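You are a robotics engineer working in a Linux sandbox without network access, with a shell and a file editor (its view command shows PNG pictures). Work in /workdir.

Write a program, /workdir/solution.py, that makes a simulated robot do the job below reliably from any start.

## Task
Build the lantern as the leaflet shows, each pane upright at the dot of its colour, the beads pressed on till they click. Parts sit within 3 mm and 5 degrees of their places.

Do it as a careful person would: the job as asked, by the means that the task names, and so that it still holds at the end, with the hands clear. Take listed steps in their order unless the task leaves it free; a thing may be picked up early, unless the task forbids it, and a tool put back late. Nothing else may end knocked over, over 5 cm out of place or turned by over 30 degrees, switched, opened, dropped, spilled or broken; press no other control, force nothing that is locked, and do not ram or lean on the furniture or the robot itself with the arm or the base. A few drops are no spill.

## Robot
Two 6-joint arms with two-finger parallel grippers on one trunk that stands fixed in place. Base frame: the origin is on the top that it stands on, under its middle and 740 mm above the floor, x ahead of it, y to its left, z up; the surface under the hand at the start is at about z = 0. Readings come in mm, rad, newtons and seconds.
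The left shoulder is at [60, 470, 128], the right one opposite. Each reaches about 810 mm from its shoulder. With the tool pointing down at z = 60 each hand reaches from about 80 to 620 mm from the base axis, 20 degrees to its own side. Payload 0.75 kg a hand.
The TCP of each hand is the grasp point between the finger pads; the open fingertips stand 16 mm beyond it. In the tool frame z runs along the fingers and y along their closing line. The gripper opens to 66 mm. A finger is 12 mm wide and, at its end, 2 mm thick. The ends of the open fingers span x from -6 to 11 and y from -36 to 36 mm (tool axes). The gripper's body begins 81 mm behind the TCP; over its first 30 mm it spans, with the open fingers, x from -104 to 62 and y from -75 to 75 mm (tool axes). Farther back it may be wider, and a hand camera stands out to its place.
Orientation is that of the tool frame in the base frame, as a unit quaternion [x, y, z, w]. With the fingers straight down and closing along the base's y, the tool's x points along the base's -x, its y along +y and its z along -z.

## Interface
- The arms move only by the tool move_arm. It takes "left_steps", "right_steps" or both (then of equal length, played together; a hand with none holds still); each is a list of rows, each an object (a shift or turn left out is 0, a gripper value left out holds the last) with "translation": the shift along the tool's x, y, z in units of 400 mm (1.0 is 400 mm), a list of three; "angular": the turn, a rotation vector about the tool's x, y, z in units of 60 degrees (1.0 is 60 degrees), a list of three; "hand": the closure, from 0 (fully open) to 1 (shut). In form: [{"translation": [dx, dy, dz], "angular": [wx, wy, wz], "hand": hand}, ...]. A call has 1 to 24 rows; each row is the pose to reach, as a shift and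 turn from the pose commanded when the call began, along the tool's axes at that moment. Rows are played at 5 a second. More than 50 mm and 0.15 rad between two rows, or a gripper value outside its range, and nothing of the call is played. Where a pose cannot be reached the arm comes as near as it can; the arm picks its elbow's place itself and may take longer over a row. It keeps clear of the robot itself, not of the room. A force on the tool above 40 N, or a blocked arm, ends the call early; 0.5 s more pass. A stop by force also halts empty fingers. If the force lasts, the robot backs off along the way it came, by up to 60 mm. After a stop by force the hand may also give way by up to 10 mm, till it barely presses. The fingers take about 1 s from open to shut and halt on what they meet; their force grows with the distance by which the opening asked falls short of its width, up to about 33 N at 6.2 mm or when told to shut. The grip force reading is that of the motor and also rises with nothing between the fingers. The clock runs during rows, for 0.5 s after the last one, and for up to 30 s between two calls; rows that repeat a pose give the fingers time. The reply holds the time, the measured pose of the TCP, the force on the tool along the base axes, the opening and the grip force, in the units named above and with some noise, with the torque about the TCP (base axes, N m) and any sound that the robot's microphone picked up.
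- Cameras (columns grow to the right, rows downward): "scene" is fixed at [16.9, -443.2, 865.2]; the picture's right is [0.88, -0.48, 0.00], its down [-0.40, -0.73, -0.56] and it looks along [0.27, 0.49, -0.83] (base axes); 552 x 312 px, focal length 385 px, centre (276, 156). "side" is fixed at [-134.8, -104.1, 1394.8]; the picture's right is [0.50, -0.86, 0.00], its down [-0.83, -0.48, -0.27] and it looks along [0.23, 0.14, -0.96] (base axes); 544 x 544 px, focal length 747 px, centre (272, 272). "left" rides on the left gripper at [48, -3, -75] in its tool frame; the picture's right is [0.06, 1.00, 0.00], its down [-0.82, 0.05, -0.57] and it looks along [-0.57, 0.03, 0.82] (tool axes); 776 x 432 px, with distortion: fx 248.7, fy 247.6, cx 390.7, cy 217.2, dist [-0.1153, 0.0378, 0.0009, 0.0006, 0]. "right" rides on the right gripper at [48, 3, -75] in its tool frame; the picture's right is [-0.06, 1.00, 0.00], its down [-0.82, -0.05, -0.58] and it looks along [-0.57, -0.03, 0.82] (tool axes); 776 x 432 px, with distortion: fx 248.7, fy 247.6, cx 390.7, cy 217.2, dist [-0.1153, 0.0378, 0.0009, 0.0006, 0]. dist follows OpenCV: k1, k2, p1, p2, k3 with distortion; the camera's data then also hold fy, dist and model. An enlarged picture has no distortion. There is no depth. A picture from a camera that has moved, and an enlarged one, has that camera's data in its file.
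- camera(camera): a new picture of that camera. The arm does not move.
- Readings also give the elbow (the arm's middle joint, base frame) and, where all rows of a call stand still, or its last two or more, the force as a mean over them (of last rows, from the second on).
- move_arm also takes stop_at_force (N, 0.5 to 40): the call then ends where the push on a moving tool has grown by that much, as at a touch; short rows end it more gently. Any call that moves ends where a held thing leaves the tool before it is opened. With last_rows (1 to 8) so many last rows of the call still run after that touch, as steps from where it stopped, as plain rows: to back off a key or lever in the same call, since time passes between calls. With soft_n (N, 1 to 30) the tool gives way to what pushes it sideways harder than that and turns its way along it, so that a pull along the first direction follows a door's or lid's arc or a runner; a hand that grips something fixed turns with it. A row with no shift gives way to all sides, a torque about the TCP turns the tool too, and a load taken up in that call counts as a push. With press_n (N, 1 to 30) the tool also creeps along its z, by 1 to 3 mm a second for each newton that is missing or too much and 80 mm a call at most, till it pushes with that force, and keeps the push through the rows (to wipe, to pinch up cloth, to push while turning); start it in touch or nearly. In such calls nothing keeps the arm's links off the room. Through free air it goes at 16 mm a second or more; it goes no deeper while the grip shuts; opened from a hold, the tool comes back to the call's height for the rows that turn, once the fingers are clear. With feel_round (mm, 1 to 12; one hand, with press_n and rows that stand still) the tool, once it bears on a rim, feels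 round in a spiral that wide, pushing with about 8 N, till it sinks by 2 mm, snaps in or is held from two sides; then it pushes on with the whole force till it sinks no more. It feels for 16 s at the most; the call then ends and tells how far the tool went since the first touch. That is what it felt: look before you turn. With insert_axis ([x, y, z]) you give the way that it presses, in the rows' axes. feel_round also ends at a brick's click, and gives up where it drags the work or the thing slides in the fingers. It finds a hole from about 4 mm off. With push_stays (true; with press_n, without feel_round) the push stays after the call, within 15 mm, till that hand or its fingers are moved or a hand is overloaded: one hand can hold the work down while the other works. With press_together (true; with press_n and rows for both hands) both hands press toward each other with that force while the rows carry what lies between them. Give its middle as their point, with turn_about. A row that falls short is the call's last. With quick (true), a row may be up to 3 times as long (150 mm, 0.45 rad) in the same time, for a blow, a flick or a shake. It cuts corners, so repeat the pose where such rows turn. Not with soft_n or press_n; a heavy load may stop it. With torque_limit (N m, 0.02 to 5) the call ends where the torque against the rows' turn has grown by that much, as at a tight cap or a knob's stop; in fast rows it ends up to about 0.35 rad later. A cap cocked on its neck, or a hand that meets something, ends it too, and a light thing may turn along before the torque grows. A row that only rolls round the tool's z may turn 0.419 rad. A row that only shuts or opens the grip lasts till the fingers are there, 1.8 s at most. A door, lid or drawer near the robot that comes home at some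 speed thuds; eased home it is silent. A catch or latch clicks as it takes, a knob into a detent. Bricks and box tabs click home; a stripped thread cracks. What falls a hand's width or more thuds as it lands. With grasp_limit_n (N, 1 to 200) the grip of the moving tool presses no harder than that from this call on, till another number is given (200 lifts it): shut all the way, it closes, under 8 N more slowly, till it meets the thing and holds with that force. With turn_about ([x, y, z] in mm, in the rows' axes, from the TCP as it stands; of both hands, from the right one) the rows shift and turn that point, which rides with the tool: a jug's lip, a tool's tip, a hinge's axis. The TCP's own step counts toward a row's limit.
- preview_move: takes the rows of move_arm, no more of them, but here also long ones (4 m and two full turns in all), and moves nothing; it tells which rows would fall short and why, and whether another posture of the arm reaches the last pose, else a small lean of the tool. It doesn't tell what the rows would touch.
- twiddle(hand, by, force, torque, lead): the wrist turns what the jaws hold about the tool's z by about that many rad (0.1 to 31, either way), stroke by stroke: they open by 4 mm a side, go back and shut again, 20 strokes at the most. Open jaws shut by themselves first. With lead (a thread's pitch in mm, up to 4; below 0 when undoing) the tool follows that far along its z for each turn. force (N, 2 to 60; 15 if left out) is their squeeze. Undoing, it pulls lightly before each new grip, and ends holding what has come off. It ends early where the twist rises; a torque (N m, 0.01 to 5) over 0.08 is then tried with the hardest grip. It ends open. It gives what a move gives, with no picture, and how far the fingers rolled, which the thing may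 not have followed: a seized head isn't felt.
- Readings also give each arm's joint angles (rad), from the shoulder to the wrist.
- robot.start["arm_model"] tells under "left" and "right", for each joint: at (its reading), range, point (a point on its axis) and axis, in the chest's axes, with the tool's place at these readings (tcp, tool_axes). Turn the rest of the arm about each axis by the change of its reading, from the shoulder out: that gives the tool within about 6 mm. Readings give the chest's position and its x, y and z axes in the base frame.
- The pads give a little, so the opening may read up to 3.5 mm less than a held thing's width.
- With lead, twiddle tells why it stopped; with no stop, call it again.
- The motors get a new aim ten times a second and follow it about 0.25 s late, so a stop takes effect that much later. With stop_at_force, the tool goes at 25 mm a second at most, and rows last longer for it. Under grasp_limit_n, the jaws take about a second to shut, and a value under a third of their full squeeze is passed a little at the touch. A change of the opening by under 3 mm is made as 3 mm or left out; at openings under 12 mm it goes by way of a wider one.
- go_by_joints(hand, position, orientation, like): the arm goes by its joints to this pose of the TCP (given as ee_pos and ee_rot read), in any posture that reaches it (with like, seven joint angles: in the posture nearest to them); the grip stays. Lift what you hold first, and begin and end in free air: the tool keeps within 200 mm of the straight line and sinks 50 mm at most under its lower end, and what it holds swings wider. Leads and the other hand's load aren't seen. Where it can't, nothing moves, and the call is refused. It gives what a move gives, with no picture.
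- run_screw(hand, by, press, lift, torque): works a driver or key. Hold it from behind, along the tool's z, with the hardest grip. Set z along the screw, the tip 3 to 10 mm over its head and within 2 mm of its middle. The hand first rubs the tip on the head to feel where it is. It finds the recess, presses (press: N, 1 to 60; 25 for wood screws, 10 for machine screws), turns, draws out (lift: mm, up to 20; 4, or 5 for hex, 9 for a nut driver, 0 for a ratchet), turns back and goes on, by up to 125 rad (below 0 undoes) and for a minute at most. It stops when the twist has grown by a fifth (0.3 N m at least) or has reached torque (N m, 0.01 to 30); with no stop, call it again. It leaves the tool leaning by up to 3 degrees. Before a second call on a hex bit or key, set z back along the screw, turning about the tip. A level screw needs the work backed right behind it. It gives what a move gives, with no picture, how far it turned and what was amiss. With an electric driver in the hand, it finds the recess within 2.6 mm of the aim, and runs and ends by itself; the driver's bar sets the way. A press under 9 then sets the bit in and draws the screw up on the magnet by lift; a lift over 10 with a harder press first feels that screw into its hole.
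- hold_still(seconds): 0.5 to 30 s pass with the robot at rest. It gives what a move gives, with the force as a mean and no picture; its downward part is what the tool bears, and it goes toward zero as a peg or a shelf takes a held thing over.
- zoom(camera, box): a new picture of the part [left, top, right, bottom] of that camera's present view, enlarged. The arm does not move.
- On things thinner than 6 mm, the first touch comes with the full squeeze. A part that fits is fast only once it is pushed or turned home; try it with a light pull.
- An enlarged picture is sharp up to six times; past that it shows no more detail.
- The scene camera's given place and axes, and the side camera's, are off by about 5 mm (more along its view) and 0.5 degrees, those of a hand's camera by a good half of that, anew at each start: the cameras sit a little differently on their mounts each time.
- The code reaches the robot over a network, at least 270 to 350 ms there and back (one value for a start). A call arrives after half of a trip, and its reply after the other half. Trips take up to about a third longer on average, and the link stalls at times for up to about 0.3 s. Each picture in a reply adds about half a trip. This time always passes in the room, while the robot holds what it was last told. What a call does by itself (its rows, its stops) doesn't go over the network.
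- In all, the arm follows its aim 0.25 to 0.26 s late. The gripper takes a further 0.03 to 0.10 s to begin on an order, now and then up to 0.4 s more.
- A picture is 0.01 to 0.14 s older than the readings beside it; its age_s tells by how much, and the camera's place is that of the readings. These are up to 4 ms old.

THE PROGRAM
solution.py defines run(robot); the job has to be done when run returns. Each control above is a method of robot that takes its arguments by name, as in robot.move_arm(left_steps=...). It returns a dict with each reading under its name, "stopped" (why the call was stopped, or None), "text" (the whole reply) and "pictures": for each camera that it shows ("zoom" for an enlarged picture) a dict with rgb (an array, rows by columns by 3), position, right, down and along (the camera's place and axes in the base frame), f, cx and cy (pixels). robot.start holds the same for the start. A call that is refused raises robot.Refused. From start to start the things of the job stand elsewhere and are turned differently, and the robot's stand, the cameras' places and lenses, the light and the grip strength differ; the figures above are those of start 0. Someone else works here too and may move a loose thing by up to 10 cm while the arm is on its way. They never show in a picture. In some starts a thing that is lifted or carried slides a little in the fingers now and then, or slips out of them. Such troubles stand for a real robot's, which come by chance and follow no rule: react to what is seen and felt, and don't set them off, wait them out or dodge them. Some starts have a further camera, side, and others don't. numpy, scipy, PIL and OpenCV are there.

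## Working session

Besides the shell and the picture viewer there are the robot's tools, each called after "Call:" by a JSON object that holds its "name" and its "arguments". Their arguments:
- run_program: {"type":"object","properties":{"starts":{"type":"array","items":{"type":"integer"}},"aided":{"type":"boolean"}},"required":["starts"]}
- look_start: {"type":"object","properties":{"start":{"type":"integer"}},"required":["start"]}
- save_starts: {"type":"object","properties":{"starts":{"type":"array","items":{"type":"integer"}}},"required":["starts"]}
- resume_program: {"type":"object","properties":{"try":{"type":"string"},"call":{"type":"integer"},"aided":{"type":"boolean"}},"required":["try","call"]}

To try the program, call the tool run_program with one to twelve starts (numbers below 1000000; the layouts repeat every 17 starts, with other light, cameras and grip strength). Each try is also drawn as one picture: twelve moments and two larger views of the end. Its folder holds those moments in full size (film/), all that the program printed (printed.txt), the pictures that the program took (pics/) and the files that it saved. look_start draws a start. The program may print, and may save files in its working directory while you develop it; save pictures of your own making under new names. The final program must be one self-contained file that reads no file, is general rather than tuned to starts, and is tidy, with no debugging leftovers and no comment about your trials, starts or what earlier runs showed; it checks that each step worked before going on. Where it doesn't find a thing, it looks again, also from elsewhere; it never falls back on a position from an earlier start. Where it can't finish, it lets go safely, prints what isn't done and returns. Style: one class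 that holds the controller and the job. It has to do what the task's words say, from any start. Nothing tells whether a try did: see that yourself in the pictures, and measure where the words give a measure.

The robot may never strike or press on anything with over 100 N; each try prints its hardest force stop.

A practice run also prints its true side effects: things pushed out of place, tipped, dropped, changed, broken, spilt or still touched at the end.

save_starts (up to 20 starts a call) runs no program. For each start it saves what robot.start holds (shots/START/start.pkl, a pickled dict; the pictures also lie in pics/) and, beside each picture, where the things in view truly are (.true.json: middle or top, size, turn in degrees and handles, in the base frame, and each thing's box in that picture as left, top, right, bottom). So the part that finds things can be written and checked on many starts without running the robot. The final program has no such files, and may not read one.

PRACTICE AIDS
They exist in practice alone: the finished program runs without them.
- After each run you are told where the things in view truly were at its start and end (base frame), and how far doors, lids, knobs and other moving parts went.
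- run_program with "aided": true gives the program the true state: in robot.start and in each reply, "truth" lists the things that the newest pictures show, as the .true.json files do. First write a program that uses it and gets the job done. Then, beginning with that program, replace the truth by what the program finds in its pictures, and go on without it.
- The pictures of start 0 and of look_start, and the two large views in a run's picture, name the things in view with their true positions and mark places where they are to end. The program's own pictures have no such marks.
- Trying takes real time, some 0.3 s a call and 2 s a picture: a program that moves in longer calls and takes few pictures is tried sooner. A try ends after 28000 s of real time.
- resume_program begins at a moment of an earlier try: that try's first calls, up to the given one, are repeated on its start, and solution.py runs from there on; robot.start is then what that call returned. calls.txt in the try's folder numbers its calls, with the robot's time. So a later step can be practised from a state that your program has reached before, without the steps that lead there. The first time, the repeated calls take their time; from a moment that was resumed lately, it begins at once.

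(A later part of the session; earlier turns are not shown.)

```bash
cd /workdir && cat src/c_*.py
```

```text
from b_shapes import *
#<<<

# ---------------------------------------------------------------- pictures

def camera_pose(picture):
    return frame([picture["right"], picture["down"], picture["along"]], picture["position"])


def make_view(picture, balance=1, camera=None):
    """A picture with its camera's pose and the colour that the table has in it."""
    return SimpleNamespace(rgb=picture["rgb"], balance=np.float32(balance), focal=picture["f"], pose=camera_pose(picture),
                           centre=np.array([picture["cx"], picture["cy"]]), camera=camera, maps={}, tools={}, robot=[])


def table_grey(picture):
    """The colour of the bare table, which is most of what lies between the arms."""
    view = make_view(picture)
    pixels = project(view, np.array(list(itertools.product(range(0, 450, 10), range(-450, 450, 10), [0]))))
    colours = sample(view.rgb, pixels[None, inside(view, pixels)])[0]
    top, low = colours.max(axis=1), colours.min(axis=1)
    return np.median(colours[(top > 60) & (top - low < 0.25 * top)], axis=0)


def colour_map(view, colour, level=0):
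    """How much each pixel looks like this colour, from 0 to 255, in a picture halved level times."""
    if (colour, level) in view.maps:
        return view.maps[colour, level]
    if level:
        likeness = cv2.pyrDown(colour_map(view, colour, level - 1))
    elif colour == "dot":
        likeness = np.max([colour_map(view, name) for name in PANE_COLOURS], axis=0)
    else:
        middle, play = COLOURS[colour][:2]
        pale, vivid, dark, bright = np.log(np.float32(COLOURS[colour][2:]))
        hue, *others = cv2.split(cv2.cvtColor(cv2.GaussianBlur(view.rgb / view.balance, (0, 0), 0.8), cv2.COLOR_RGB2HSV))
        saturation, value = np.log(others[0] + 0.003), np.log(others[1] + 0.003)
        margins = [(play - np.abs(np.abs(np.abs(hue - middle) - 180) - 180)) / 6,
                   np.minimum(saturation - pale, vivid - saturation) / 0.35,
                   np.minimum(value - dark, bright - value) / 0.45]
        likeness = (255 * np.clip(0.5 + np.minimum.reduce(margins), 0, 1)).astype(np.uint8)
    view.maps[colour, level] = likeness
    return likeness


def project(view, points):
    local = apply(inv(view.pose), points)
    return view.centre + view.focal * local[..., :2] / np.maximum(local[..., 2:], 1.0)


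def inside(view, pixels, rim=4):
    return np.all((pixels > rim) & (pixels < np.array(view.rgb.shape[1::-1]) - rim), axis=-1)


def sample(image, pixels):
    """An image's values at a two-dimensional array of pixel places."""
    places = (pixels - 0.5).astype(np.float32)
    return np.float32(cv2.remap(image, places, None, cv2.INTER_LINEAR, borderMode=cv2.BORDER_REPLICATE))


def hidden(points, eye, pose, boxes, own=False):
    """Which points these boxes hide from the eye. A box doesn't hide its own skin."""
    back = inv(pose)
    start = apply(back, points)[:, None]
    way = apply(back, eye) - start + 1e-9
    cuts = (boxes[:, 0] + 0.3 - start) / way, (boxes[:, 1] - 0.3 - start) / way
    hit = np.maximum(np.minimum(*cuts).max(axis=2), 0) < np.minimum(np.maximum(*cuts).min(axis=2), 1)
    if own:
        hit &= ~np.all((start > boxes[:, 0] - 0.3) & (start < boxes[:, 1] + 0.3), axis=2)
    return hit.any(axis=1)


def pose_of(thing, tools=None):
    """Where a thing is. It stands on the table, rides on another thing or is in a hand."""
    if thing.parent is None:
        return thing.local
    return (tools[thing.parent] if thing.parent in HANDS else pose_of(thing.parent, tools)) @ thing.local


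def outline(view, thing, scene, most=300):
    """Points along those edges of a thing that the view should show."""
    pose, eye, rows = pose_of(thing, view.tools), view.pose[:3, 3], thing.shape.edges
    sight = apply(inv(pose), eye) - rows[:, :3]
    front, other = np.sum(sight * rows[:, 6:9], axis=1) > 0, np.sum(sight * rows[:, 9:12], axis=1) > 0
    index = np.flatnonzero(np.where(rows[:, 15] > 0, front | other, front ^ other))
    ends = project(view, apply(pose, rows[index, :6].reshape(-1, 2, 3)))
    lengths = np.minimum(np.linalg.norm(ends[:, 1] - ends[:, 0], axis=1), 1200) / 3 + 1e-9
    places = np.interp(np.arange(0.5, lengths.sum()), np.r_[0, np.cumsum(lengths)], np.arange(len(index) + 1))
    index, part = index[places.astype(int)], places[:, None] % 1
    points = apply(pose, rows[index, :3] * (1 - part) + rows[index, 3:6] * part)
    keep = np.flatnonzero(inside(view, project(view, points)))
    keep = keep[::len(keep) // (2 * most) + 1]
    keep = keep[~hidden(points[keep], eye, pose, thing.shape.boxes, own=True)]
    for solid in view.robot + [(pose_of(t, view.tools), t.shape.boxes) for t in scene if t is not thing]:
        keep = keep[~hidden(points[keep], eye, *solid)]
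    keep = keep[::len(keep) // most + 1]
    index, points = index[keep], points[keep]
    pixels = project(view, points)
    along = unit(project(view, points + 0.1 * unit(rows[index, 3:6] - rows[index, :3]) @ pose[:3, :3].T) - pixels)
    normals = along[:, ::-1] * (-1, 1)
    outward = np.sum(normals * (project(view, points + 0.1 * rows[index, 12:15] @ pose[:3, :3].T) - pixels), axis=1)
    painted = np.all(rows[index, 6:9] == rows[index, 9:12], axis=1)
    return SimpleNamespace(view=view, thing=thing, points=points, pixels=pixels,
                           normals=normals * np.where(outward < 0, -1, 1)[:, None], colours=thing.shape.colours[index],
                           outer=((front ^ other)[index] | painted) & np.any(rows[index, 12:15] != 0, axis=1))


def colour_step(line, moves, level, reach):
    """How much of their colour lies inside and outside the points of an outline, for each of
    several ways to move them. The picture is halved level times."""
    sides = np.zeros((2,) + moves.shape[:2])
    for colour in np.unique(line.colours):
        image, rows = colour_map(line.view, colour, level), line.colours == colour
        pixels = (line.pixels[rows] + moves[:, rows] - 0.5) / 2 ** level + 0.5
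        sides[:, :, rows] = [sample(image, pixels + side * reach * line.normals[rows]) for side in (-1, 1)]
    return sides / 255


def edge_candidates(line, reach, count=3):
    """The offsets in pixels of the clearest edges across each point, and how well each would do."""
    steps = np.arange(-reach - 3, reach + 3.1, 0.5)
    across = line.pixels[:, None] + steps[:, None] * line.normals[:, None]
    along = line.normals[:, None, ::-1] * (-1, 1)
    profile = np.mean([sample(line.view.rgb, across + side * along) for side in (-1.5, 0, 1.5)], axis=0)
    profile /= line.view.balance
    slope = np.linalg.norm(gaussian_filter1d(profile, 1.4, axis=1, order=1), axis=2)
    slope /= profile.mean(axis=2) + 0.4
    middle = slope[:, 1:-1]
    peaks = middle * ((middle > slope[:, :-2]) & (middle >= slope[:, 2:]) & (np.abs(steps[1:-1]) <= reach))
    best = np.argsort(-peaks, axis=1)[:, :count]
    before, peak, after = (np.take_along_axis(slope, best + i, axis=1) for i in range(3))
    offsets = steps[best + 1] + 0.25 * np.clip((before - after) / np.minimum(before - 2 * peak + after, -1e-9), -1, 1)
    within = colour_step(line, offsets.T[..., None] * line.normals, 0, 2.5)[0].T
    return offsets, np.clip(np.take_along_axis(peaks, best, axis=1) / 0.025 - 0.2, 0, 1) * (0.25 + 0.75 * within)


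# ---------------------------------------------------------------- fitting

WRIST = 200.0       # from the TCP back to the point that the hand turns about


def loose(subject, play):
    """An unknown: a thing, a view or a hand whose pose may be off by a play. That is six standard
    deviations, of shifts and turns in the axes of whatever carries it."""
    return SimpleNamespace(subject=subject, play=np.array(play, float), moved=np.zeros(6))


def is_view(subject):
    return hasattr(subject, "rgb")


def rides_on(thing, carrier):
    return thing is carrier or (thing.parent not in (None,) + HANDS and rides_on(thing.parent, carrier))


def pivot(subject, view):
    """The frame in which a play is meant."""
    if is_view(subject):
        return subject.pose
    if subject in HANDS:
        return view.tools[subject] @ shift(z=-WRIST)
    carrier = pose_of(subject, view.tools) @ inv(subject.local)
    return carrier if subject.parent in HANDS else carrier @ shift(*subject.local[:3, 3])


def nudge(unknown, step, views):
    """Moves an unknown by a step in units of its play."""
    subject = unknown.subject
    unknown.moved = unknown.moved + step
    for view in views if subject in HANDS else views[:1]:
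        about = pivot(subject, view)
        move = about @ twist(step * unknown.play) @ inv(about)
        if is_view(subject):
            subject.pose = move @ subject.pose
        elif subject in HANDS:
            view.tools[subject] = move @ view.tools[subject]
            view.pose = move @ view.pose if view.camera == subject else view.pose
        else:
            pose = pose_of(subject, view.tools)
            subject.local = subject.local @ inv(pose) @ move @ pose


def sense(subject, line):
    """Whether an outline moves with something (1), against it (-1) or not at all."""
    if subject in HANDS:
        return (line.thing.parent == subject) - (line.view.camera == subject)
    return -1 if subject is line.view else int(rides_on(line.thing, subject))


def pixel_slopes(line, unknowns):
    """How the pixels of an outline move with each unknown, per unit of its play."""
    slopes = np.zeros((len(line.points), 2, len(unknowns), 6))
    for i, unknown in enumerate(unknowns):
        if sense(unknown.subject, line):
            about = pivot(unknown.subject, line.view)
            axes = about[:3, :3].T[:, None] * sense(unknown.subject, line)
            turned = np.cross(axes, line.points - about[:3, 3])
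            moves = np.concatenate([np.broadcast_to(axes, turned.shape), turned]) * unknown.play[:, None, None]
            slopes[:, :, i] = np.moveaxis(project(line.view, line.points + 1e-3 * moves) - line.pixels, 0, -1) * 1e3
    return slopes.reshape(len(line.points), 2, 6 * len(unknowns))


def outlines(views, carriers, scene, most):
    """The outlines of some things and of what rides on them."""
    things = [t for t in scene if any(rides_on(t, carrier) for carrier in carriers)]
    lines = [outline(view, thing, scene, most) for view in views for thing in things]
    return [line for line in lines if line.outer.sum() > 3]


def seek(views, unknown, scene, width=1.0, things=None):
    """Moves one unknown, within its play times width, to where its outlines, or those of these
    things, best part the colours. Returns how well they then do, from 0 to 1."""
    lines = [line for line in outlines(views, things or [unknown.subject], scene, 120) if sense(unknown.subject, line)]
    if not lines:
        return 0.0
    slopes = [pixel_slopes(line, [unknown]) * width for line in lines]
    across = np.vstack([np.einsum("np,npk->nk", line.normals, s) for line, s in zip(lines, slopes)])
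    spread, ways = np.linalg.eigh(across.T @ across / len(across))
    spread = np.sqrt(np.maximum(spread, 1e-9))
    rng = np.random.default_rng(0)
    tries = np.vstack([np.zeros(6), rng.normal(0, 1.3, (900, 6))])
    top = int(np.clip(np.log2(spread[-1] / 3), 1, 4))
    for level in [top] + list(range(top, 0, -1)) + [1]:
        gain = sum(np.subtract(*colour_step(line, np.moveaxis(s @ tries.T, -1, 0), level, 1.2)) @ line.outer
                   for line, s in zip(lines, slopes)) / sum(line.outer.sum() for line in lines)
        order = np.argsort(0.003 * np.sum(tries ** 2, axis=1) - gain)
        best = tries[order[:12]]
        jitter = rng.normal(size=(300, 6)) * np.minimum(0.5, 0.6 * 2 ** level / spread) * rng.uniform(0.2, 1, (300, 1))
        tries = np.vstack([best, best[np.arange(300) % 12] + jitter @ ways.T])
    nudge(unknown, best[0] * width, views)
    return float(gain[order[0]])


def refine(views, unknowns, scene, things=None, firm=1.0, reaches=(6, 3, 2)):
    """Fits the unknowns to the edges in the views, holding them by firm times their play to where
    they began. Returns, for each thing, the share of its outline that was found and the number of
    points looked at."""
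    shares = collections.defaultdict(lambda: (0.0, 0))
    for reach in reaches:
        lines = outlines(views, things or [unknown.subject for unknown in unknowns], scene, 300)
        if not lines:
            return shares
        slopes = np.vstack([np.einsum("np,npk->nk", line.normals, pixel_slopes(line, unknowns)) for line in lines])
        offsets, merits = map(np.vstack, zip(*(edge_candidates(line, reach) for line in lines)))
        moved = np.concatenate([unknown.moved for unknown in unknowns])
        step, rows = np.zeros_like(moved), np.arange(len(slopes))
        for scale in np.geomspace(reach, max(0.6, reach / 4), 6):
            weights = merits * np.exp(-0.5 * ((offsets - (slopes @ step)[:, None]) / scale) ** 2)
            choice = weights.argmax(axis=1)
            weighted = slopes.T * weights[rows, choice] * (firm / max(1.0, scale)) ** 2
            step = np.linalg.solve(weighted @ slopes + np.eye(len(step)), weighted @ offsets[rows, choice] - moved)
        for unknown, six in zip(unknowns, step.reshape(-1, 6)):
            nudge(unknown, six, views)
    found = (merits * (np.abs(offsets - (slopes @ step)[:, None]) < 1.2)).max(axis=1) > 0.35
    owners = np.concatenate([np.where(line.outer, id(line.thing), 0) for line in lines])
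    shares.update({owner: (found[owners == owner].mean(), np.sum(owners == owner)) for owner in set(owners)})
    return shares


def fit(views, unknown, scene, widths, things=None):
    """Seeks one unknown at these widths in turn and then refines it. Returns how well it parts the
    colours, and what refine returns."""
    gains = [seek(views, unknown, scene, width, things) for width in widths]
    return gains[-1], refine(views, [loose(unknown.subject, unknown.play * widths[-1])], scene, things)


# ---------------------------------------------------------------- finding things on the table

CELL = 4.0
GRID_FROM, GRID_SIZE = np.array([-260.0, -760.0]), (270, 380)


def evidence(views, colour, z, known):
    """A map of the plane at height z: how much the views agree on this colour there."""
    if (colour, z) not in known:
        total = weight = 0
        for view in views:
            rays = inv(view.pose)[:3] @ [[CELL, 0, GRID_FROM[0]], [0, CELL, GRID_FROM[1]], [0, 0, z], [0, 0, 1]]
            lens = np.array([[view.focal, 0, view.centre[0] - 0.5], [0, view.focal, view.centre[1] - 0.5], [0, 0, 1]])
            ahead = rays[2, 0] * np.arange(GRID_SIZE[0]) + rays[2, 1] * np.arange(GRID_SIZE[1])[:, None] + rays[2, 2] > 50
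            found, free = (cv2.warpPerspective(image, lens @ rays, GRID_SIZE, flags=cv2.INTER_LINEAR | cv2.WARP_INVERSE_MAP) / 255
                           for image in (colour_map(view, colour), 255 - colour_map(view, "robot")))
            total, weight = total + found * ahead, weight + np.maximum(found, free) * ahead
        known[colour, z] = (total / (weight + 0.2 + 0.08 * len(views))).astype(np.float32)
    return known[colour, z]


def likely_places(views, form, known, scene):
    """Poses for a shape on the table, the likeliest first, that leave room for what is in the
    scene by the time that each is asked for."""
    turns = turn(Z, np.arange(0, 360 / form.symmetry, 15 if form.symmetry > 1 else 10) * DEG)
    scores = np.zeros((len(turns),) + GRID_SIZE[::-1], np.float32)
    for score, turned in zip(scores, turns):
        for weight, colour, points in form.signs:
            for x, y, z in apply(turned, points):
                moved = np.array([[1, 0, -x / CELL], [0, 1, -y / CELL]])
                score += weight / len(points) * cv2.warpAffine(evidence(views, colour, round(z), known), moved, GRID_SIZE)
    best, radius = scores.max(axis=0), np.abs(form.boxes[0, :, :2]).min()
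    while True:
        for thing in scene:
            if thing.parent is None:
                foot = cv2.convexHull(np.int32((apply(thing.local, thing.shape.cloud)[:, :2] - GRID_FROM) / CELL + 0.5))
                cv2.fillConvexPoly(best, foot, -9)
                cv2.polylines(best, [foot], True, -9, int(1.2 * radius / CELL) + 1)
        row, column = np.unravel_index(best.argmax(), best.shape)
        cv2.circle(best, (int(column), int(row)), int(max(20, 0.8 * np.abs(form.boxes[0, :, :2]).max()) / CELL), -9, -1)
        yield shift(*GRID_FROM + CELL * np.array([column, row])) @ turns[scores[:, row, column].argmax()]
```

```bash
cd /workdir && cat src/d_*.py src/e_*.py && sed -n 1,330p src/f_job.py
```

```text
from c_vision import *
#<<<

# ---------------------------------------------------------------- calibration
# An arm's errors: six angle offsets, a twist of its foot and a twist of its camera's mount.

ERROR_PLAY = np.array([0.02, 0.015, 0.015, 0.05, 0.05, 0.05] + [5.0] * 3 + [0.012] * 3 + [4.0] * 3 + [0.006] * 3)


def corrected_arm(nominal, errors):
    return SimpleNamespace(root=nominal.root @ twist(errors[6:12]), links=nominal.links, offsets=errors[:6], usual=errors[:6],
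                           low=nominal.low + errors[:6], high=nominal.high + errors[:6],
                           camera=nominal.camera @ twist(errors[12:]))


def solve_errors(nominal, sightings, base_pose):
    """The errors of both arms and the base's pose that best explain how the base was seen. A
    sighting is a hand, its angles as read and the base's pose in its camera. Also returns by how
    many mm each sighting is missed."""
    marks = np.vstack([oblong(60, 60, DECK), oblong(PITCH, PITCH, ROD_TIP)])
    hands = np.array([hand for hand, _, _ in sightings])
    angles = np.array([read for _, read, _ in sightings])
    seen = apply(np.array([pose for _, _, pose in sightings]), marks)

    def unpack(x):
        errors = {hand: six * ERROR_PLAY for hand, six in zip(HANDS, x[3:].reshape(2, -1))}
        return errors, base_pose @ shift(*x[:2] * 50) @ turn(Z, x[2] * 0.3)

    def misses(x):
        errors, base = unpack(x)
        expected = np.zeros_like(seen)
        for hand in HANDS:
            arm, rows = corrected_arm(nominal[hand], errors[hand]), hands == hand
            expected[rows] = apply(inv(tool_pose(arm, angles[rows] + arm.offsets) @ arm.camera) @ base, marks)
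        return (expected - seen) * (1, 1, 0.4)

    x = np.zeros(3 + 2 * len(ERROR_PLAY))
    for loss, scale in (("linear", 1.0), ("cauchy", 3.0)):
        x = least_squares(lambda v: np.r_[misses(v).ravel() / 0.25, v], x, loss=loss, f_scale=scale, max_nfev=25).x
    return *unpack(x), np.sqrt(np.mean(np.sum(misses(x) ** 2, axis=2), axis=1))
from d_calib import *
#<<<

# ---------------------------------------------------------------- the robot's own body

OPEN = 66.0
FINGER_CUTS = (16, 7, 0, -7, -14, -21, -28, -36, -46, -79)    # along the tool's z, between a finger's pieces
GRIPPER = np.array([box(22, 75, -100, -79), box(28, 28, -135, -100), box(38, 42, -215, -135),
                    box(38, 24, -145, -88, (-66, 0)), box(21, 9, -92, -66, (43, 0))])
UPPER_ARM = np.array([[(70, -45, -20), (330, 45, 75)]], float)
FOREARM = np.array([[(-25, -40, -28), (325, 40, 28)]], float)
MAST = np.array([box(50, 50, 0, 50), box(32, 32, 50, 105), box(130, 130, 640, 760, (-130, 0))]
                + [box(28, 18, z, z + 60, (22 - 0.32 * z, 0)) for z in range(100, 640, 60)])
FOOT = np.array([box(95, 95, 0, 20), box(66, 66, 20, 85), box(60, 55, 0, 70, (-140, 0))])
FRICTION = np.array([4.5, 10, 6.5, 2.5, 2.5, 4]) / 1000  # what the joints trail behind their aim
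STIFFNESS = np.array([290, 290, 290, 95, 95, 95.0])     # N m for a rad
LEVERS = np.array([550, 550, 420, 200, 220, 110.0])     # mm that the hand may move for a rad of each joint


def finger_boxes(gap):
    """The fingers, which grow wider and thicker from their tips back."""
    boxes = []
    for front, back in itertools.pairwise(FINGER_CUTS):
        behind = 16 - (front + back) / 2
        wide, thick = np.clip(4.7 + 0.31 * behind, 6.5, 25), min(2 + 0.35 * behind, 22)
        boxes += [box(wide, thick / 2, back, front, (0, side * (gap + thick) / 2)) for side in (-1, 1)]
    return np.array(boxes)


def gripper_boxes(gap):
    return np.vstack([finger_boxes(gap), GRIPPER])


@functools.cache
def link_points(gap):
    """Points over the upper arm, the forearm and the gripper, each in its own frame."""
    return skin(UPPER_ARM, 35), skin(FOREARM, 30), np.vstack([skin(finger_boxes(gap), 12), skin(GRIPPER, 16)])


def arm_solids(arm, angles, gap):
    """The links of an arm as pairs of a pose and boxes."""
    return list(zip(arm_frames(arm, angles), (UPPER_ARM, FOREARM, gripper_boxes(gap))))


def box_distance(points, boxes):
    """How far the nearest of some points is from some boxes, for each row of points."""
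    points = points[..., None, :]
    beyond = np.maximum(np.maximum(boxes[:, 0] - points, points - boxes[:, 1]), 0)
    return np.linalg.norm(beyond, axis=-1).min(axis=(-1, -2))


def comfort(arm, angles):
    """How far, in rad, postures are from the joints' ends, a stretched elbow and a straight wrist.
    It is below 0 for those that are out of reach or bring the gripper near its own arm or foot."""
    spare = np.concatenate([angles - arm.low, arm.high - angles, -0.25 - angles[..., 2:3], angles[..., 4:5] - 0.2,
                            2.0 - np.abs(angles[..., 3:4])], axis=-1).min(axis=-1)
    spare = np.nan_to_num(spare, nan=-1.0)
    fine = spare > 0
    upper, fore, tool = arm_frames(arm, angles[fine])
    corners = skin(np.vstack([GRIPPER[[0, 3]], [box(6, 36, 15, 16)]]), 999)
    apart = np.minimum(box_distance(apply(inv(upper) @ tool, corners), UPPER_ARM) - 20,
                       box_distance(apply(inv(fore) @ tool, corners), FOREARM))
    from_foot = box_distance(apply(inv(tool), np.array([(*arm.root[:2, 3], 20)])), gripper_boxes(OPEN))
    spare[fine] = np.minimum(spare[fine], np.minimum(apart - 15, from_foot - 130) / 100)
    return spare


def span(angles, others):
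    """About how far the hand moves between postures."""
    return np.linalg.norm((angles - others) * LEVERS, axis=-1)


def between(start, end, step, lever=200):
    """The poses of a straight move, without the first one, in steps of under so many mm. A turn
    counts by what it moves the end of a lever."""
    move = untwist(inv(start) @ end)
    count = int(max(np.linalg.norm(move[:3]), lever * np.linalg.norm(move[3:])) / step) + 1
    return start @ np.array([twist(move * part) for part in np.linspace(0, 1, count + 1)[1:]])


def sag(angles):
    """What the joints hang below their aim."""
    return (np.array([0, 11, 11, 0, 0, 0]) + np.array([0, 15, -3, 0, 0, 0]) * np.cos(angles[1])) / 1000


def push_lead(arm, angles, point):
    """How far the joints must be aimed ahead to push straight down with 1 N at a point of the tool."""
    heights = apply(tool_pose(arm, angles + 1e-3 * np.eye(7, 6)), point)[:, 2]
    return (heights[6] - heights[:6]) / STIFFNESS


# ---------------------------------------------------------------- grips

# For each hold: where along the thing the pads go and how far down the fingertips may reach, the
# number of ways round, the most that the tool leans, the width held and the opening to take it.
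GRIPS = {
    "light": SimpleNamespace(places=[(0, 6.5)], ways=24, lean=70, width=38, opening=54),
    "flame": SimpleNamespace(places=[(0, 18)], ways=24, lean=80, width=9, opening=26),
    "post": SimpleNamespace(places=[(0, 66)], ways=4, lean=70, width=24, opening=48),
    "pane": SimpleNamespace(places=[(0, 67), (-16, 67), (16, 67), (-21, 42), (21, 42)], ways=2, lean=80, width=3, opening=24),
    "roof": SimpleNamespace(places=[(0, 11)], ways=4, lean=60, width=34, opening=60),
    "bead": SimpleNamespace(places=[(0, 4)], ways=24, lean=60, width=18, opening=36),
}
PAD = 8.0       # the middle of the pads, beyond the TCP


@functools.cache
def grip_poses(hold):
    """Tool poses in a thing's frame that close level across it, and a cost for each."""
    grip = GRIPS[hold]
    x, z, tilt = np.array([(x, z, lean * DEG) for x, z in grip.places for lean in range(-grip.lean, grip.lean + 1, 10)]).T
    poses = shift(x, 0, z + 8 * np.cos(tilt) + 6.5 * np.abs(np.sin(tilt))) @ turn(Y, np.pi - tilt) @ shift(z=-PAD)
    return poses, (tilt / (40 * DEG)) ** 2 + np.abs(x) / 30


def ways_round(kind):
    return turn(Z, np.arange(GRIPS[kind].ways) * 2 * np.pi / GRIPS[kind].ways)
from e_body import *
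#<<<

# ---------------------------------------------------------------- the job

ROOM = 25.0         # kept round the arm and its load on the way
BACK = 55.0         # how far behind a grip the hand starts
HOVER = 140.0       # the height of a part's foot when it is brought over the base
LIFT = 35.0         # how far a part goes straight up from the table
FLAT = np.array([1, 1, 0, 0, 0, 1.0])                   # the play of a thing that stands on the table
FINEST = 3.5        # pixels to a mm, at most, in an enlarged picture
VIEW_PLAY = np.array([1.0] * 3 + [0.3 * DEG] * 3)
STOCK = {"leaflet": 1, "block": 1, "roof": 1, "post": 4, "light": 1, "bead": 4}
LEAST = {"light": 0.45, "post": 0.5, "pane": 0.5, "roof": 0.5, "bead": 0.25}
# How high above its seat a part's foot comes free of what it slides on or into.
ENTRY = {"light": 5.0, "post": ROD_TIP - DECK, "pane": POST_TOP - DECK, "roof": ROD_TIP - POST_TOP, "bead": ROD_TIP - ROOF_TOP}
# How far above its seat a part may be let go.
LOOSE = {"light": 2.7, "post": 8.0, "pane": 8.0, "roof": 4.0, "bead": 4.0}


def play_of(length, angle):
    return np.array([length] * 3 + [angle * DEG] * 3)


def new_thing(kind, form, local, parent=None):
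    return SimpleNamespace(kind=kind, hold=kind, shape=form, local=local, parent=parent, colour=None, seated=False, likeness=1.0, misses=0)


def corners(thing, tools=None):
    boxes = thing.shape.boxes
    return apply(pose_of(thing, tools), skin([(boxes[:, 0].min(axis=0), boxes[:, 1].max(axis=0))], 999))


class Lantern:
    """Drives both arms, keeps track of the parts and puts them together."""

    def __init__(self, robot):
        self.robot, self.reply = robot, robot.start
        self.lenses = {name: robot.start["pictures"][name] for name in HANDS + ("scene",)}
        self.balance = {name: table_grey(lens) for name, lens in self.lenses.items()}
        self.nominal = {hand: nominal_arm(robot.start, hand) for hand in HANDS}
        for hand, arm in self.nominal.items():
            arm.camera = inv(self.reading(hand)) @ camera_pose(self.lenses[hand])
        self.arms = {hand: corrected_arm(self.nominal[hand], 0 * ERROR_PLAY) for hand in HANDS}
        self.drives = {hand: SimpleNamespace() for hand in HANDS}
        for hand in HANDS:
            self.lose_aim(hand)
        self.fixtures = np.vstack([MAST] + [FOOT + (*arm.root[:2, 3], 0) for arm in self.nominal.values()])
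        self.fixture_cloud = skin(self.fixtures, 14)
        self.floor = 260.0      # nothing goes lower till the table has been looked over
        self.scene, self.base, self.dots, self.table = [], None, {}, None
        self.snaps = 0
        self.barred = {hand: [] for hand in HANDS}
        self.rng = np.random.default_rng(0)

    # ------------------------------------------------------------ readings

    def reading(self, hand):
        pose = shift(*self.reply[hand + "_ee_pos"])
        pose[:3, :3] = Rotation.from_quat(self.reply[hand + "_ee_rot"]).as_matrix()
        return pose

    def angles(self, hand):
        return arm_angles(self.nominal[hand], self.reading(hand)) + self.arms[hand].offsets

    def tool(self, hand):
        return tool_pose(self.arms[hand], self.angles(hand))

    def tools(self):
        return {hand: self.tool(hand) for hand in HANDS}

    def gap(self, hand):
        return self.reply[hand + "_finger_gap"]

    def load(self, hand):
        return next((thing for thing in self.scene if thing.parent == hand), None)

    # ------------------------------------------------------------ moving

    def lose_aim(self, hand):
        """Goes on from the reading, where the pose that the robot aims at isn't known."""
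        vars(self.drives[hand]).update(aim=self.reading(hand), goal=self.angles(hand), lead=-sag(self.angles(hand)),
                                       slack=np.zeros(6), known=False)

    def renew_aim(self, hand):
        """Gives the robot a known pose to aim at."""
        drive = self.drives[hand]
        angles = self.angles(hand)
        pose = tool_pose(self.nominal[hand], angles + sag(angles) - self.arms[hand].offsets)
        try:
            self.reply = self.robot.go_by_joints(hand=hand, position=pose[:3, 3].tolist(), like=self.reply[hand + "_joint angles"],
                                                 orientation=Rotation.from_matrix(pose[:3, :3]).as_quat().tolist())
        except self.robot.Refused:
            return
        self.lose_aim(hand)
        if not self.reply["stopped"]:
            drive.aim, drive.known, drive.lead = pose, True, np.zeros(6)

    def play(self, hand, path, gap=None, push=0.0):
        """Sends an arm through these angles, each a little ahead for friction, and by push. Returns
        whether it went all the way."""
        drive, aims = self.drives[hand], [self.drives[hand].aim]
        if not np.isfinite(path).all():
            raise RuntimeError("a pose is out of reach")
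        for angles in path:
            drive.slack = np.clip(drive.slack + 6 * (angles - drive.goal), -FRICTION, FRICTION)
            drive.goal = angles
            ahead = angles + sag(angles) + drive.lead + drive.slack + push
            aims.extend(between(aims[-1], tool_pose(self.nominal[hand], ahead - self.arms[hand].offsets), 48, 340))
        closure = {} if gap is None else {"hand": 1 - gap / OPEN}
        for first in range(1, len(aims), 24):
            moves = [untwist(inv(drive.aim) @ aim) for aim in aims[first:first + 24]]
            rows = [{"translation": (move[:3] / 400).tolist(), "angular": (move[3:] / (60 * DEG)).tolist(), **closure} for move in moves]
            self.reply = self.robot.move_arm(**{hand + "_steps": rows})
            drive.aim = aims[first + len(rows) - 1]
            self.snaps += bool(re.search("heard:.*(snap|click)", self.reply["text"]))
            if "out of reach" in self.reply["text"]:
                self.barred[hand].append(drive.goal)
            if "out of reach" in self.reply["text"] or self.reply["stopped"]:
                self.lose_aim(hand)
                return False
        return True

    def set_gap(self, hand, gap):
        self.play(hand, [self.drives[hand].goal] * 2, gap)

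    def slide(self, hand, pose, step=8.0, push=0.0):
        """Moves the tool in a straight line, by so many mm a row."""
        arm = self.arms[hand]
        poses = between(tool_pose(arm, self.drives[hand].goal), pose, step)
        path = arm_angles(arm, np.concatenate([poses, poses[-1:]]))
        if np.abs(np.diff(np.vstack([self.drives[hand].goal, path]), axis=0)).max() > 0.5:
            raise RuntimeError("the wrist is at its end")
        return self.play(hand, path, push=push)

    def make_up(self, hand, pose, share=0.8):
        """Makes up, in later moves, for a share of what the tool is short of a pose. Returns that."""
        drive, short = self.drives[hand], np.clip(arm_angles(self.arms[hand], pose) - self.angles(hand), -0.02, 0.02)
        drive.lead = np.clip(drive.lead + share * np.nan_to_num(short), -0.04, 0.04)
        return short

    def settle(self, hand, pose, within, tries):
        """Moves the tool to a pose nearby, and makes up for what it falls short till the pads are
        within so many mm. Returns whether nothing held it back."""
        drive, going = self.drives[hand], self.slide(hand, pose)
        for _ in range(tries):
            if not going or np.abs(apply(self.tool(hand) - pose, (0, 0, PAD))).max() < within:
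                break
            drive.slack = np.clip(drive.slack + 4 * self.make_up(hand, pose, 0.7), -FRICTION, FRICTION)
            going = self.play(hand, [drive.goal] * 2)
        return going and np.abs(apply(self.tool(hand) - pose, (0, 0, PAD))).max() < within + 3

    def travel(self, hand, goal, gap=None):
        """Takes an arm to a posture by a free way."""
        drive = self.drives[hand]
        if not np.isfinite(goal).all():
            raise RuntimeError("a pose is out of reach")
        if not drive.known and self.clearance(hand, self.angles(hand)[None])[0] > 12:
            self.renew_aim(hand)
        for stop in self.route(hand, goal):
            drive.lead = drive.lead * (not drive.known)
            speed = 0.75 if self.load(hand) else 1.0
            poses = tool_pose(self.arms[hand], np.linspace(drive.goal, stop, 9))
            steps = np.array([untwist(move) for move in inv(poses[:-1]) @ poses[1:]])
            count = int(8 * max(np.linalg.norm(steps[:, :3], axis=1).max() / 36, np.linalg.norm(steps[:, 3:], axis=1).max() / 0.11) / speed) + 1
            parts = np.r_[np.arange(1, count + 1) / count, 1][:, None]
            if not self.play(hand, drive.goal + parts * (stop - drive.goal), gap):
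                raise RuntimeError(f"the {hand} arm was stopped on its way")
            if span(self.angles(hand), stop) > 30:
                self.lose_aim(hand)
                raise RuntimeError(f"the {hand} arm didn't get where it was sent")

    def park(self, hand):
        x, y = self.arms[hand].root[:2, 3]
        goal = arm_angles(self.arms[hand], shift(x + 230, y, 350) @ turn(Y, np.pi))
        if span(self.angles(hand), goal) > 30:
            self.travel(hand, goal)

    # ------------------------------------------------------------ keeping clear

    def arm_points(self, hand, angles, gap=None):
        """Points over an arm and its gripper: as it is, with its load, or empty and open by gap."""
        frames, load = arm_frames(self.arms[hand], angles), self.load(hand)
        parts = list(zip(frames, link_points(round(self.gap(hand) if gap is None else gap))))
        if load and gap is None:
            parts.append((frames[2] @ load.local, load.shape.cloud))
        return np.concatenate([apply(pose, points) for pose, points in parts], axis=-2)

    def obstacles(self, hand, ignore=None, other_arm=True):
        """Search trees of the things and of the other arm, each with the extra room that it needs."""
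        things = [t for t in self.scene if t.parent not in HANDS and t is not ignore]
        clouds = [(np.vstack([self.fixture_cloud] + [apply(pose_of(t), t.shape.cloud) for t in things]), 0.0)]
        if other_arm:
            clouds.append((self.arm_points(OTHER[hand], self.angles(OTHER[hand])), 25.0))
        return [(cKDTree(cloud), extra) for cloud, extra in clouds]

    def clearance(self, hand, angles, gap=None, obstacles=None):
        """How near an arm comes to anything in each of these postures, up to a little over ROOM."""
        points, back = self.arm_points(hand, angles, gap), inv(tool_pose(self.arms[hand], angles))
        links = sum(len(part) for part in link_points(0)[:2])
        room = np.minimum(points[:, links:, 2].min(axis=1) - self.floor, ROOM + 10)
        for tree, extra in obstacles or self.obstacles(hand):
            distances, numbers = tree.query(points, distance_upper_bound=ROOM + 10 + extra)
            nearest = np.take_along_axis(numbers, np.argpartition(distances, 50)[:, :50], axis=1) % tree.n
            inner = box_distance(apply(back, tree.data[nearest]), gripper_boxes(self.gap(hand) if gap is None else gap))
            room = np.minimum(room, np.minimum(distances.min(axis=1), inner) - extra)
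        return room

    def route(self, hand, goal):
        """The stops of a short free way to a posture."""
        arm, obstacles = self.arms[hand], self.obstacles(hand)
        ends = np.array([self.drives[hand].goal, goal])
        at_ends = self.clearance(hand, ends, obstacles=obstacles)

        def free(a, b):
            way = np.linspace(a, b, int(span(a, b) / 22) + 3)[1:-1]
            need = np.minimum((at_ends - 2 + 0.12 * span(way[:, None], ends)).min(axis=1), ROOM)
            return all(np.all(self.clearance(hand, way[i::3], obstacles=obstacles) > need[i::3]) for i in range(min(3, len(way))))

        if free(*ends):
            return ends[1:]
        poses = tool_pose(arm, ends)
        near = [arm_angles(arm, moved) for far in (60, 130, 220) for moved in (shift(z=far) @ poses, poses @ shift(z=-far))]
        near += [ends + (0, rise, 0, 0, 0, 0) for rise in (0.15, 0.3, 0.5)]
        mixed = ends[0] + self.rng.uniform(0, 1, (60, 6)) * (ends[1] - ends[0]) + self.rng.normal((0, 0.35, 0, 0, 0, 0), 0.25, (60, 6))
        stops = np.vstack(near + [mixed])
        stops = stops[comfort(arm, stops) > 0]
        stops = np.vstack([ends, stops[self.clearance(hand, stops, obstacles=obstacles) > ROOM]])
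        lengths, tried = span(stops[:, None], stops) + 120, set()
        lengths[0, 1] = lengths[1, 0] = np.inf
        for _ in range(150):
            before, way = dijkstra(lengths, indices=1, return_predecessors=True)[1], [0]
            while way[-1] not in (1, -9999):
                way.append(before[way[-1]])
            if way[-1] != 1:
                break
            for leg in zip(way, way[1:]):
                if leg not in tried and not free(*stops[list(leg)]):
                    lengths[leg] = lengths[leg[::-1]] = np.inf
                    break
                tried.add(leg)
            else:
                return stops[way[1:]]
        raise RuntimeError(f"the {hand} arm finds no free way")

    # ------------------------------------------------------------ looking

    def snap(self, camera, points=None):
        """An enlarged picture round these points, or of the whole view, with the arms' readings."""
        lens = self.lenses[camera]
        size = np.array(lens["rgb"].shape[1::-1])
        low, high = 0 * size, size
        if points is not None:
            pose = self.tool(camera) @ self.arms[camera].camera if camera in HANDS else camera_pose(lens)
            pixels = project(SimpleNamespace(pose=pose, focal=lens["f"], centre=(lens["cx"], lens["cy"])), points).clip(0, size)
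            least = max(1 / 6, lens["f"] / FINEST / np.linalg.norm(points.mean(axis=0) - pose[:3, 3]))
            half = size * np.clip(np.max((np.ptp(pixels, axis=0) * 1.1 + 8) / size), min(least, 1), 1) / 2
            middle = np.clip((pixels.min(axis=0) + pixels.max(axis=0)) / 2, half, size - half)
            low, high = middle - half, middle + half
        picture = self.robot.zoom(camera=camera, box=np.r_[low, high].clip(0, np.tile(size, 2)).tolist())["pictures"]["zoom"]
        read = {hand: self.reading(hand) for hand in HANDS}
        if camera in HANDS:
            read[camera] = camera_pose(picture) @ inv(self.nominal[camera].camera)
        return SimpleNamespace(camera=camera, picture=picture, gaps={hand: self.gap(hand) for hand in HANDS},
                               angles={hand: arm_angles(self.nominal[hand], read[hand]) for hand in HANDS})

    def view(self, shot):
        """A picture placed by what is now known of the arms."""
        view = make_view(shot.picture, camera_pose(shot.picture), self.balance[shot.camera])
        view.robot = [(np.eye(4), self.fixtures)]
        for hand, arm in self.arms.items():
            solids = arm_solids(arm, shot.angles[hand] + arm.offsets, shot.gaps[hand])
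            view.tools[hand] = solids[2][0]
            if hand == shot.camera:
                view.pose, solids = view.tools[hand] @ arm.camera, [(view.tools[hand], solids[2][1][:-1])]
            view.robot += solids
        return view

    def look(self, camera, points=None):
        return self.view(self.snap(camera, points))

    def viewpoints(self, hand, points, elevations, distances, rolls=(-70, -35, 0, 35, 70), aside=22, ignore=None):
        """Postures from which a hand's camera looks at some points, with the directions of sight
        and the share of the points that nothing hides."""
        arm, middle = self.arms[hand], points.mean(axis=0)
        bearing, elevation, distance = (part.ravel() for part in np.meshgrid(np.arange(0, 360, 15) * DEG, np.array(elevations) * DEG, distances))
        eyes = shift(*middle) @ turn(Z, bearing) @ turn(Y, QUARTER + elevation) @ shift(z=-distance)
        poses = eyes[:, None] @ turn(Z, np.array(rolls) * DEG) @ turn(Y, aside * DEG) @ shift(*-arm.camera[:3, 3])
        angles = arm_angles(arm, poses)
        fine = (comfort(arm, angles) > 0.1) & (poses[..., 2, 3] > self.floor + ROOM) & (poses[..., 0, 3] > 0)
        tools, other = self.tools(), OTHER[hand]
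        solids = [(np.eye(4), self.fixtures)] + arm_solids(self.arms[other], self.angles(other), self.gap(other))
        solids += [(pose_of(t, tools), t.shape.boxes) for t in self.scene if t is not ignore]
        shown = np.zeros(len(eyes))
        for i in np.flatnonzero(fine.any(axis=1)):
            shown[i] = 1 - np.any([hidden(points, eyes[i, :3, 3], *solid, own=True) for solid in solids], axis=0).mean()
        rows = np.nonzero(fine)[0]
        return angles[fine], eyes[rows, :3, 2], shown[rows]

    def best_free(self, hand, angles, merits):
        """The number of the best of these postures that is free."""
        obstacles = self.obstacles(hand)
        order = np.argsort(span(angles, self.angles(hand)) / 5000 - merits)
        for first in range(0, len(order), 20):
            few = order[first:first + 20]
            few = few[self.clearance(hand, angles[few], obstacles=obstacles) > ROOM]
            if len(few):
                return few[0]
        raise RuntimeError(f"the {hand} camera finds no place to look from")

    def go_best(self, hand, angles, merits):
        """Takes an arm to the best of these postures that is free, and returns that."""
        best = angles[self.best_free(hand, angles, merits)]
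        self.travel(hand, best, None if self.load(hand) else OPEN)
        return best

    def locate(self, thing, views, play, least=0.3):
        """Fits a thing to some views. If it isn't there, it stays as it was and False is returned."""
        before, scene = thing.local, [t for t in self.scene if t is not thing] + [thing]
        seek(views, thing, play, scene)
        gain = seek(views, thing, play / 3, scene)
        loose = [(view, VIEW_PLAY) for view in views] if len(views) > 1 else []
        share, count = refine(views, [(thing, play / 3)] + loose, scene).get(id(thing), (0, 0))
        if gain < 0.2 or share < least or count < 15:
            thing.local = before
        return thing.local is not before

    # ------------------------------------------------------------ getting to know the table

    def look_over(self, hand, wide=0.0):
```

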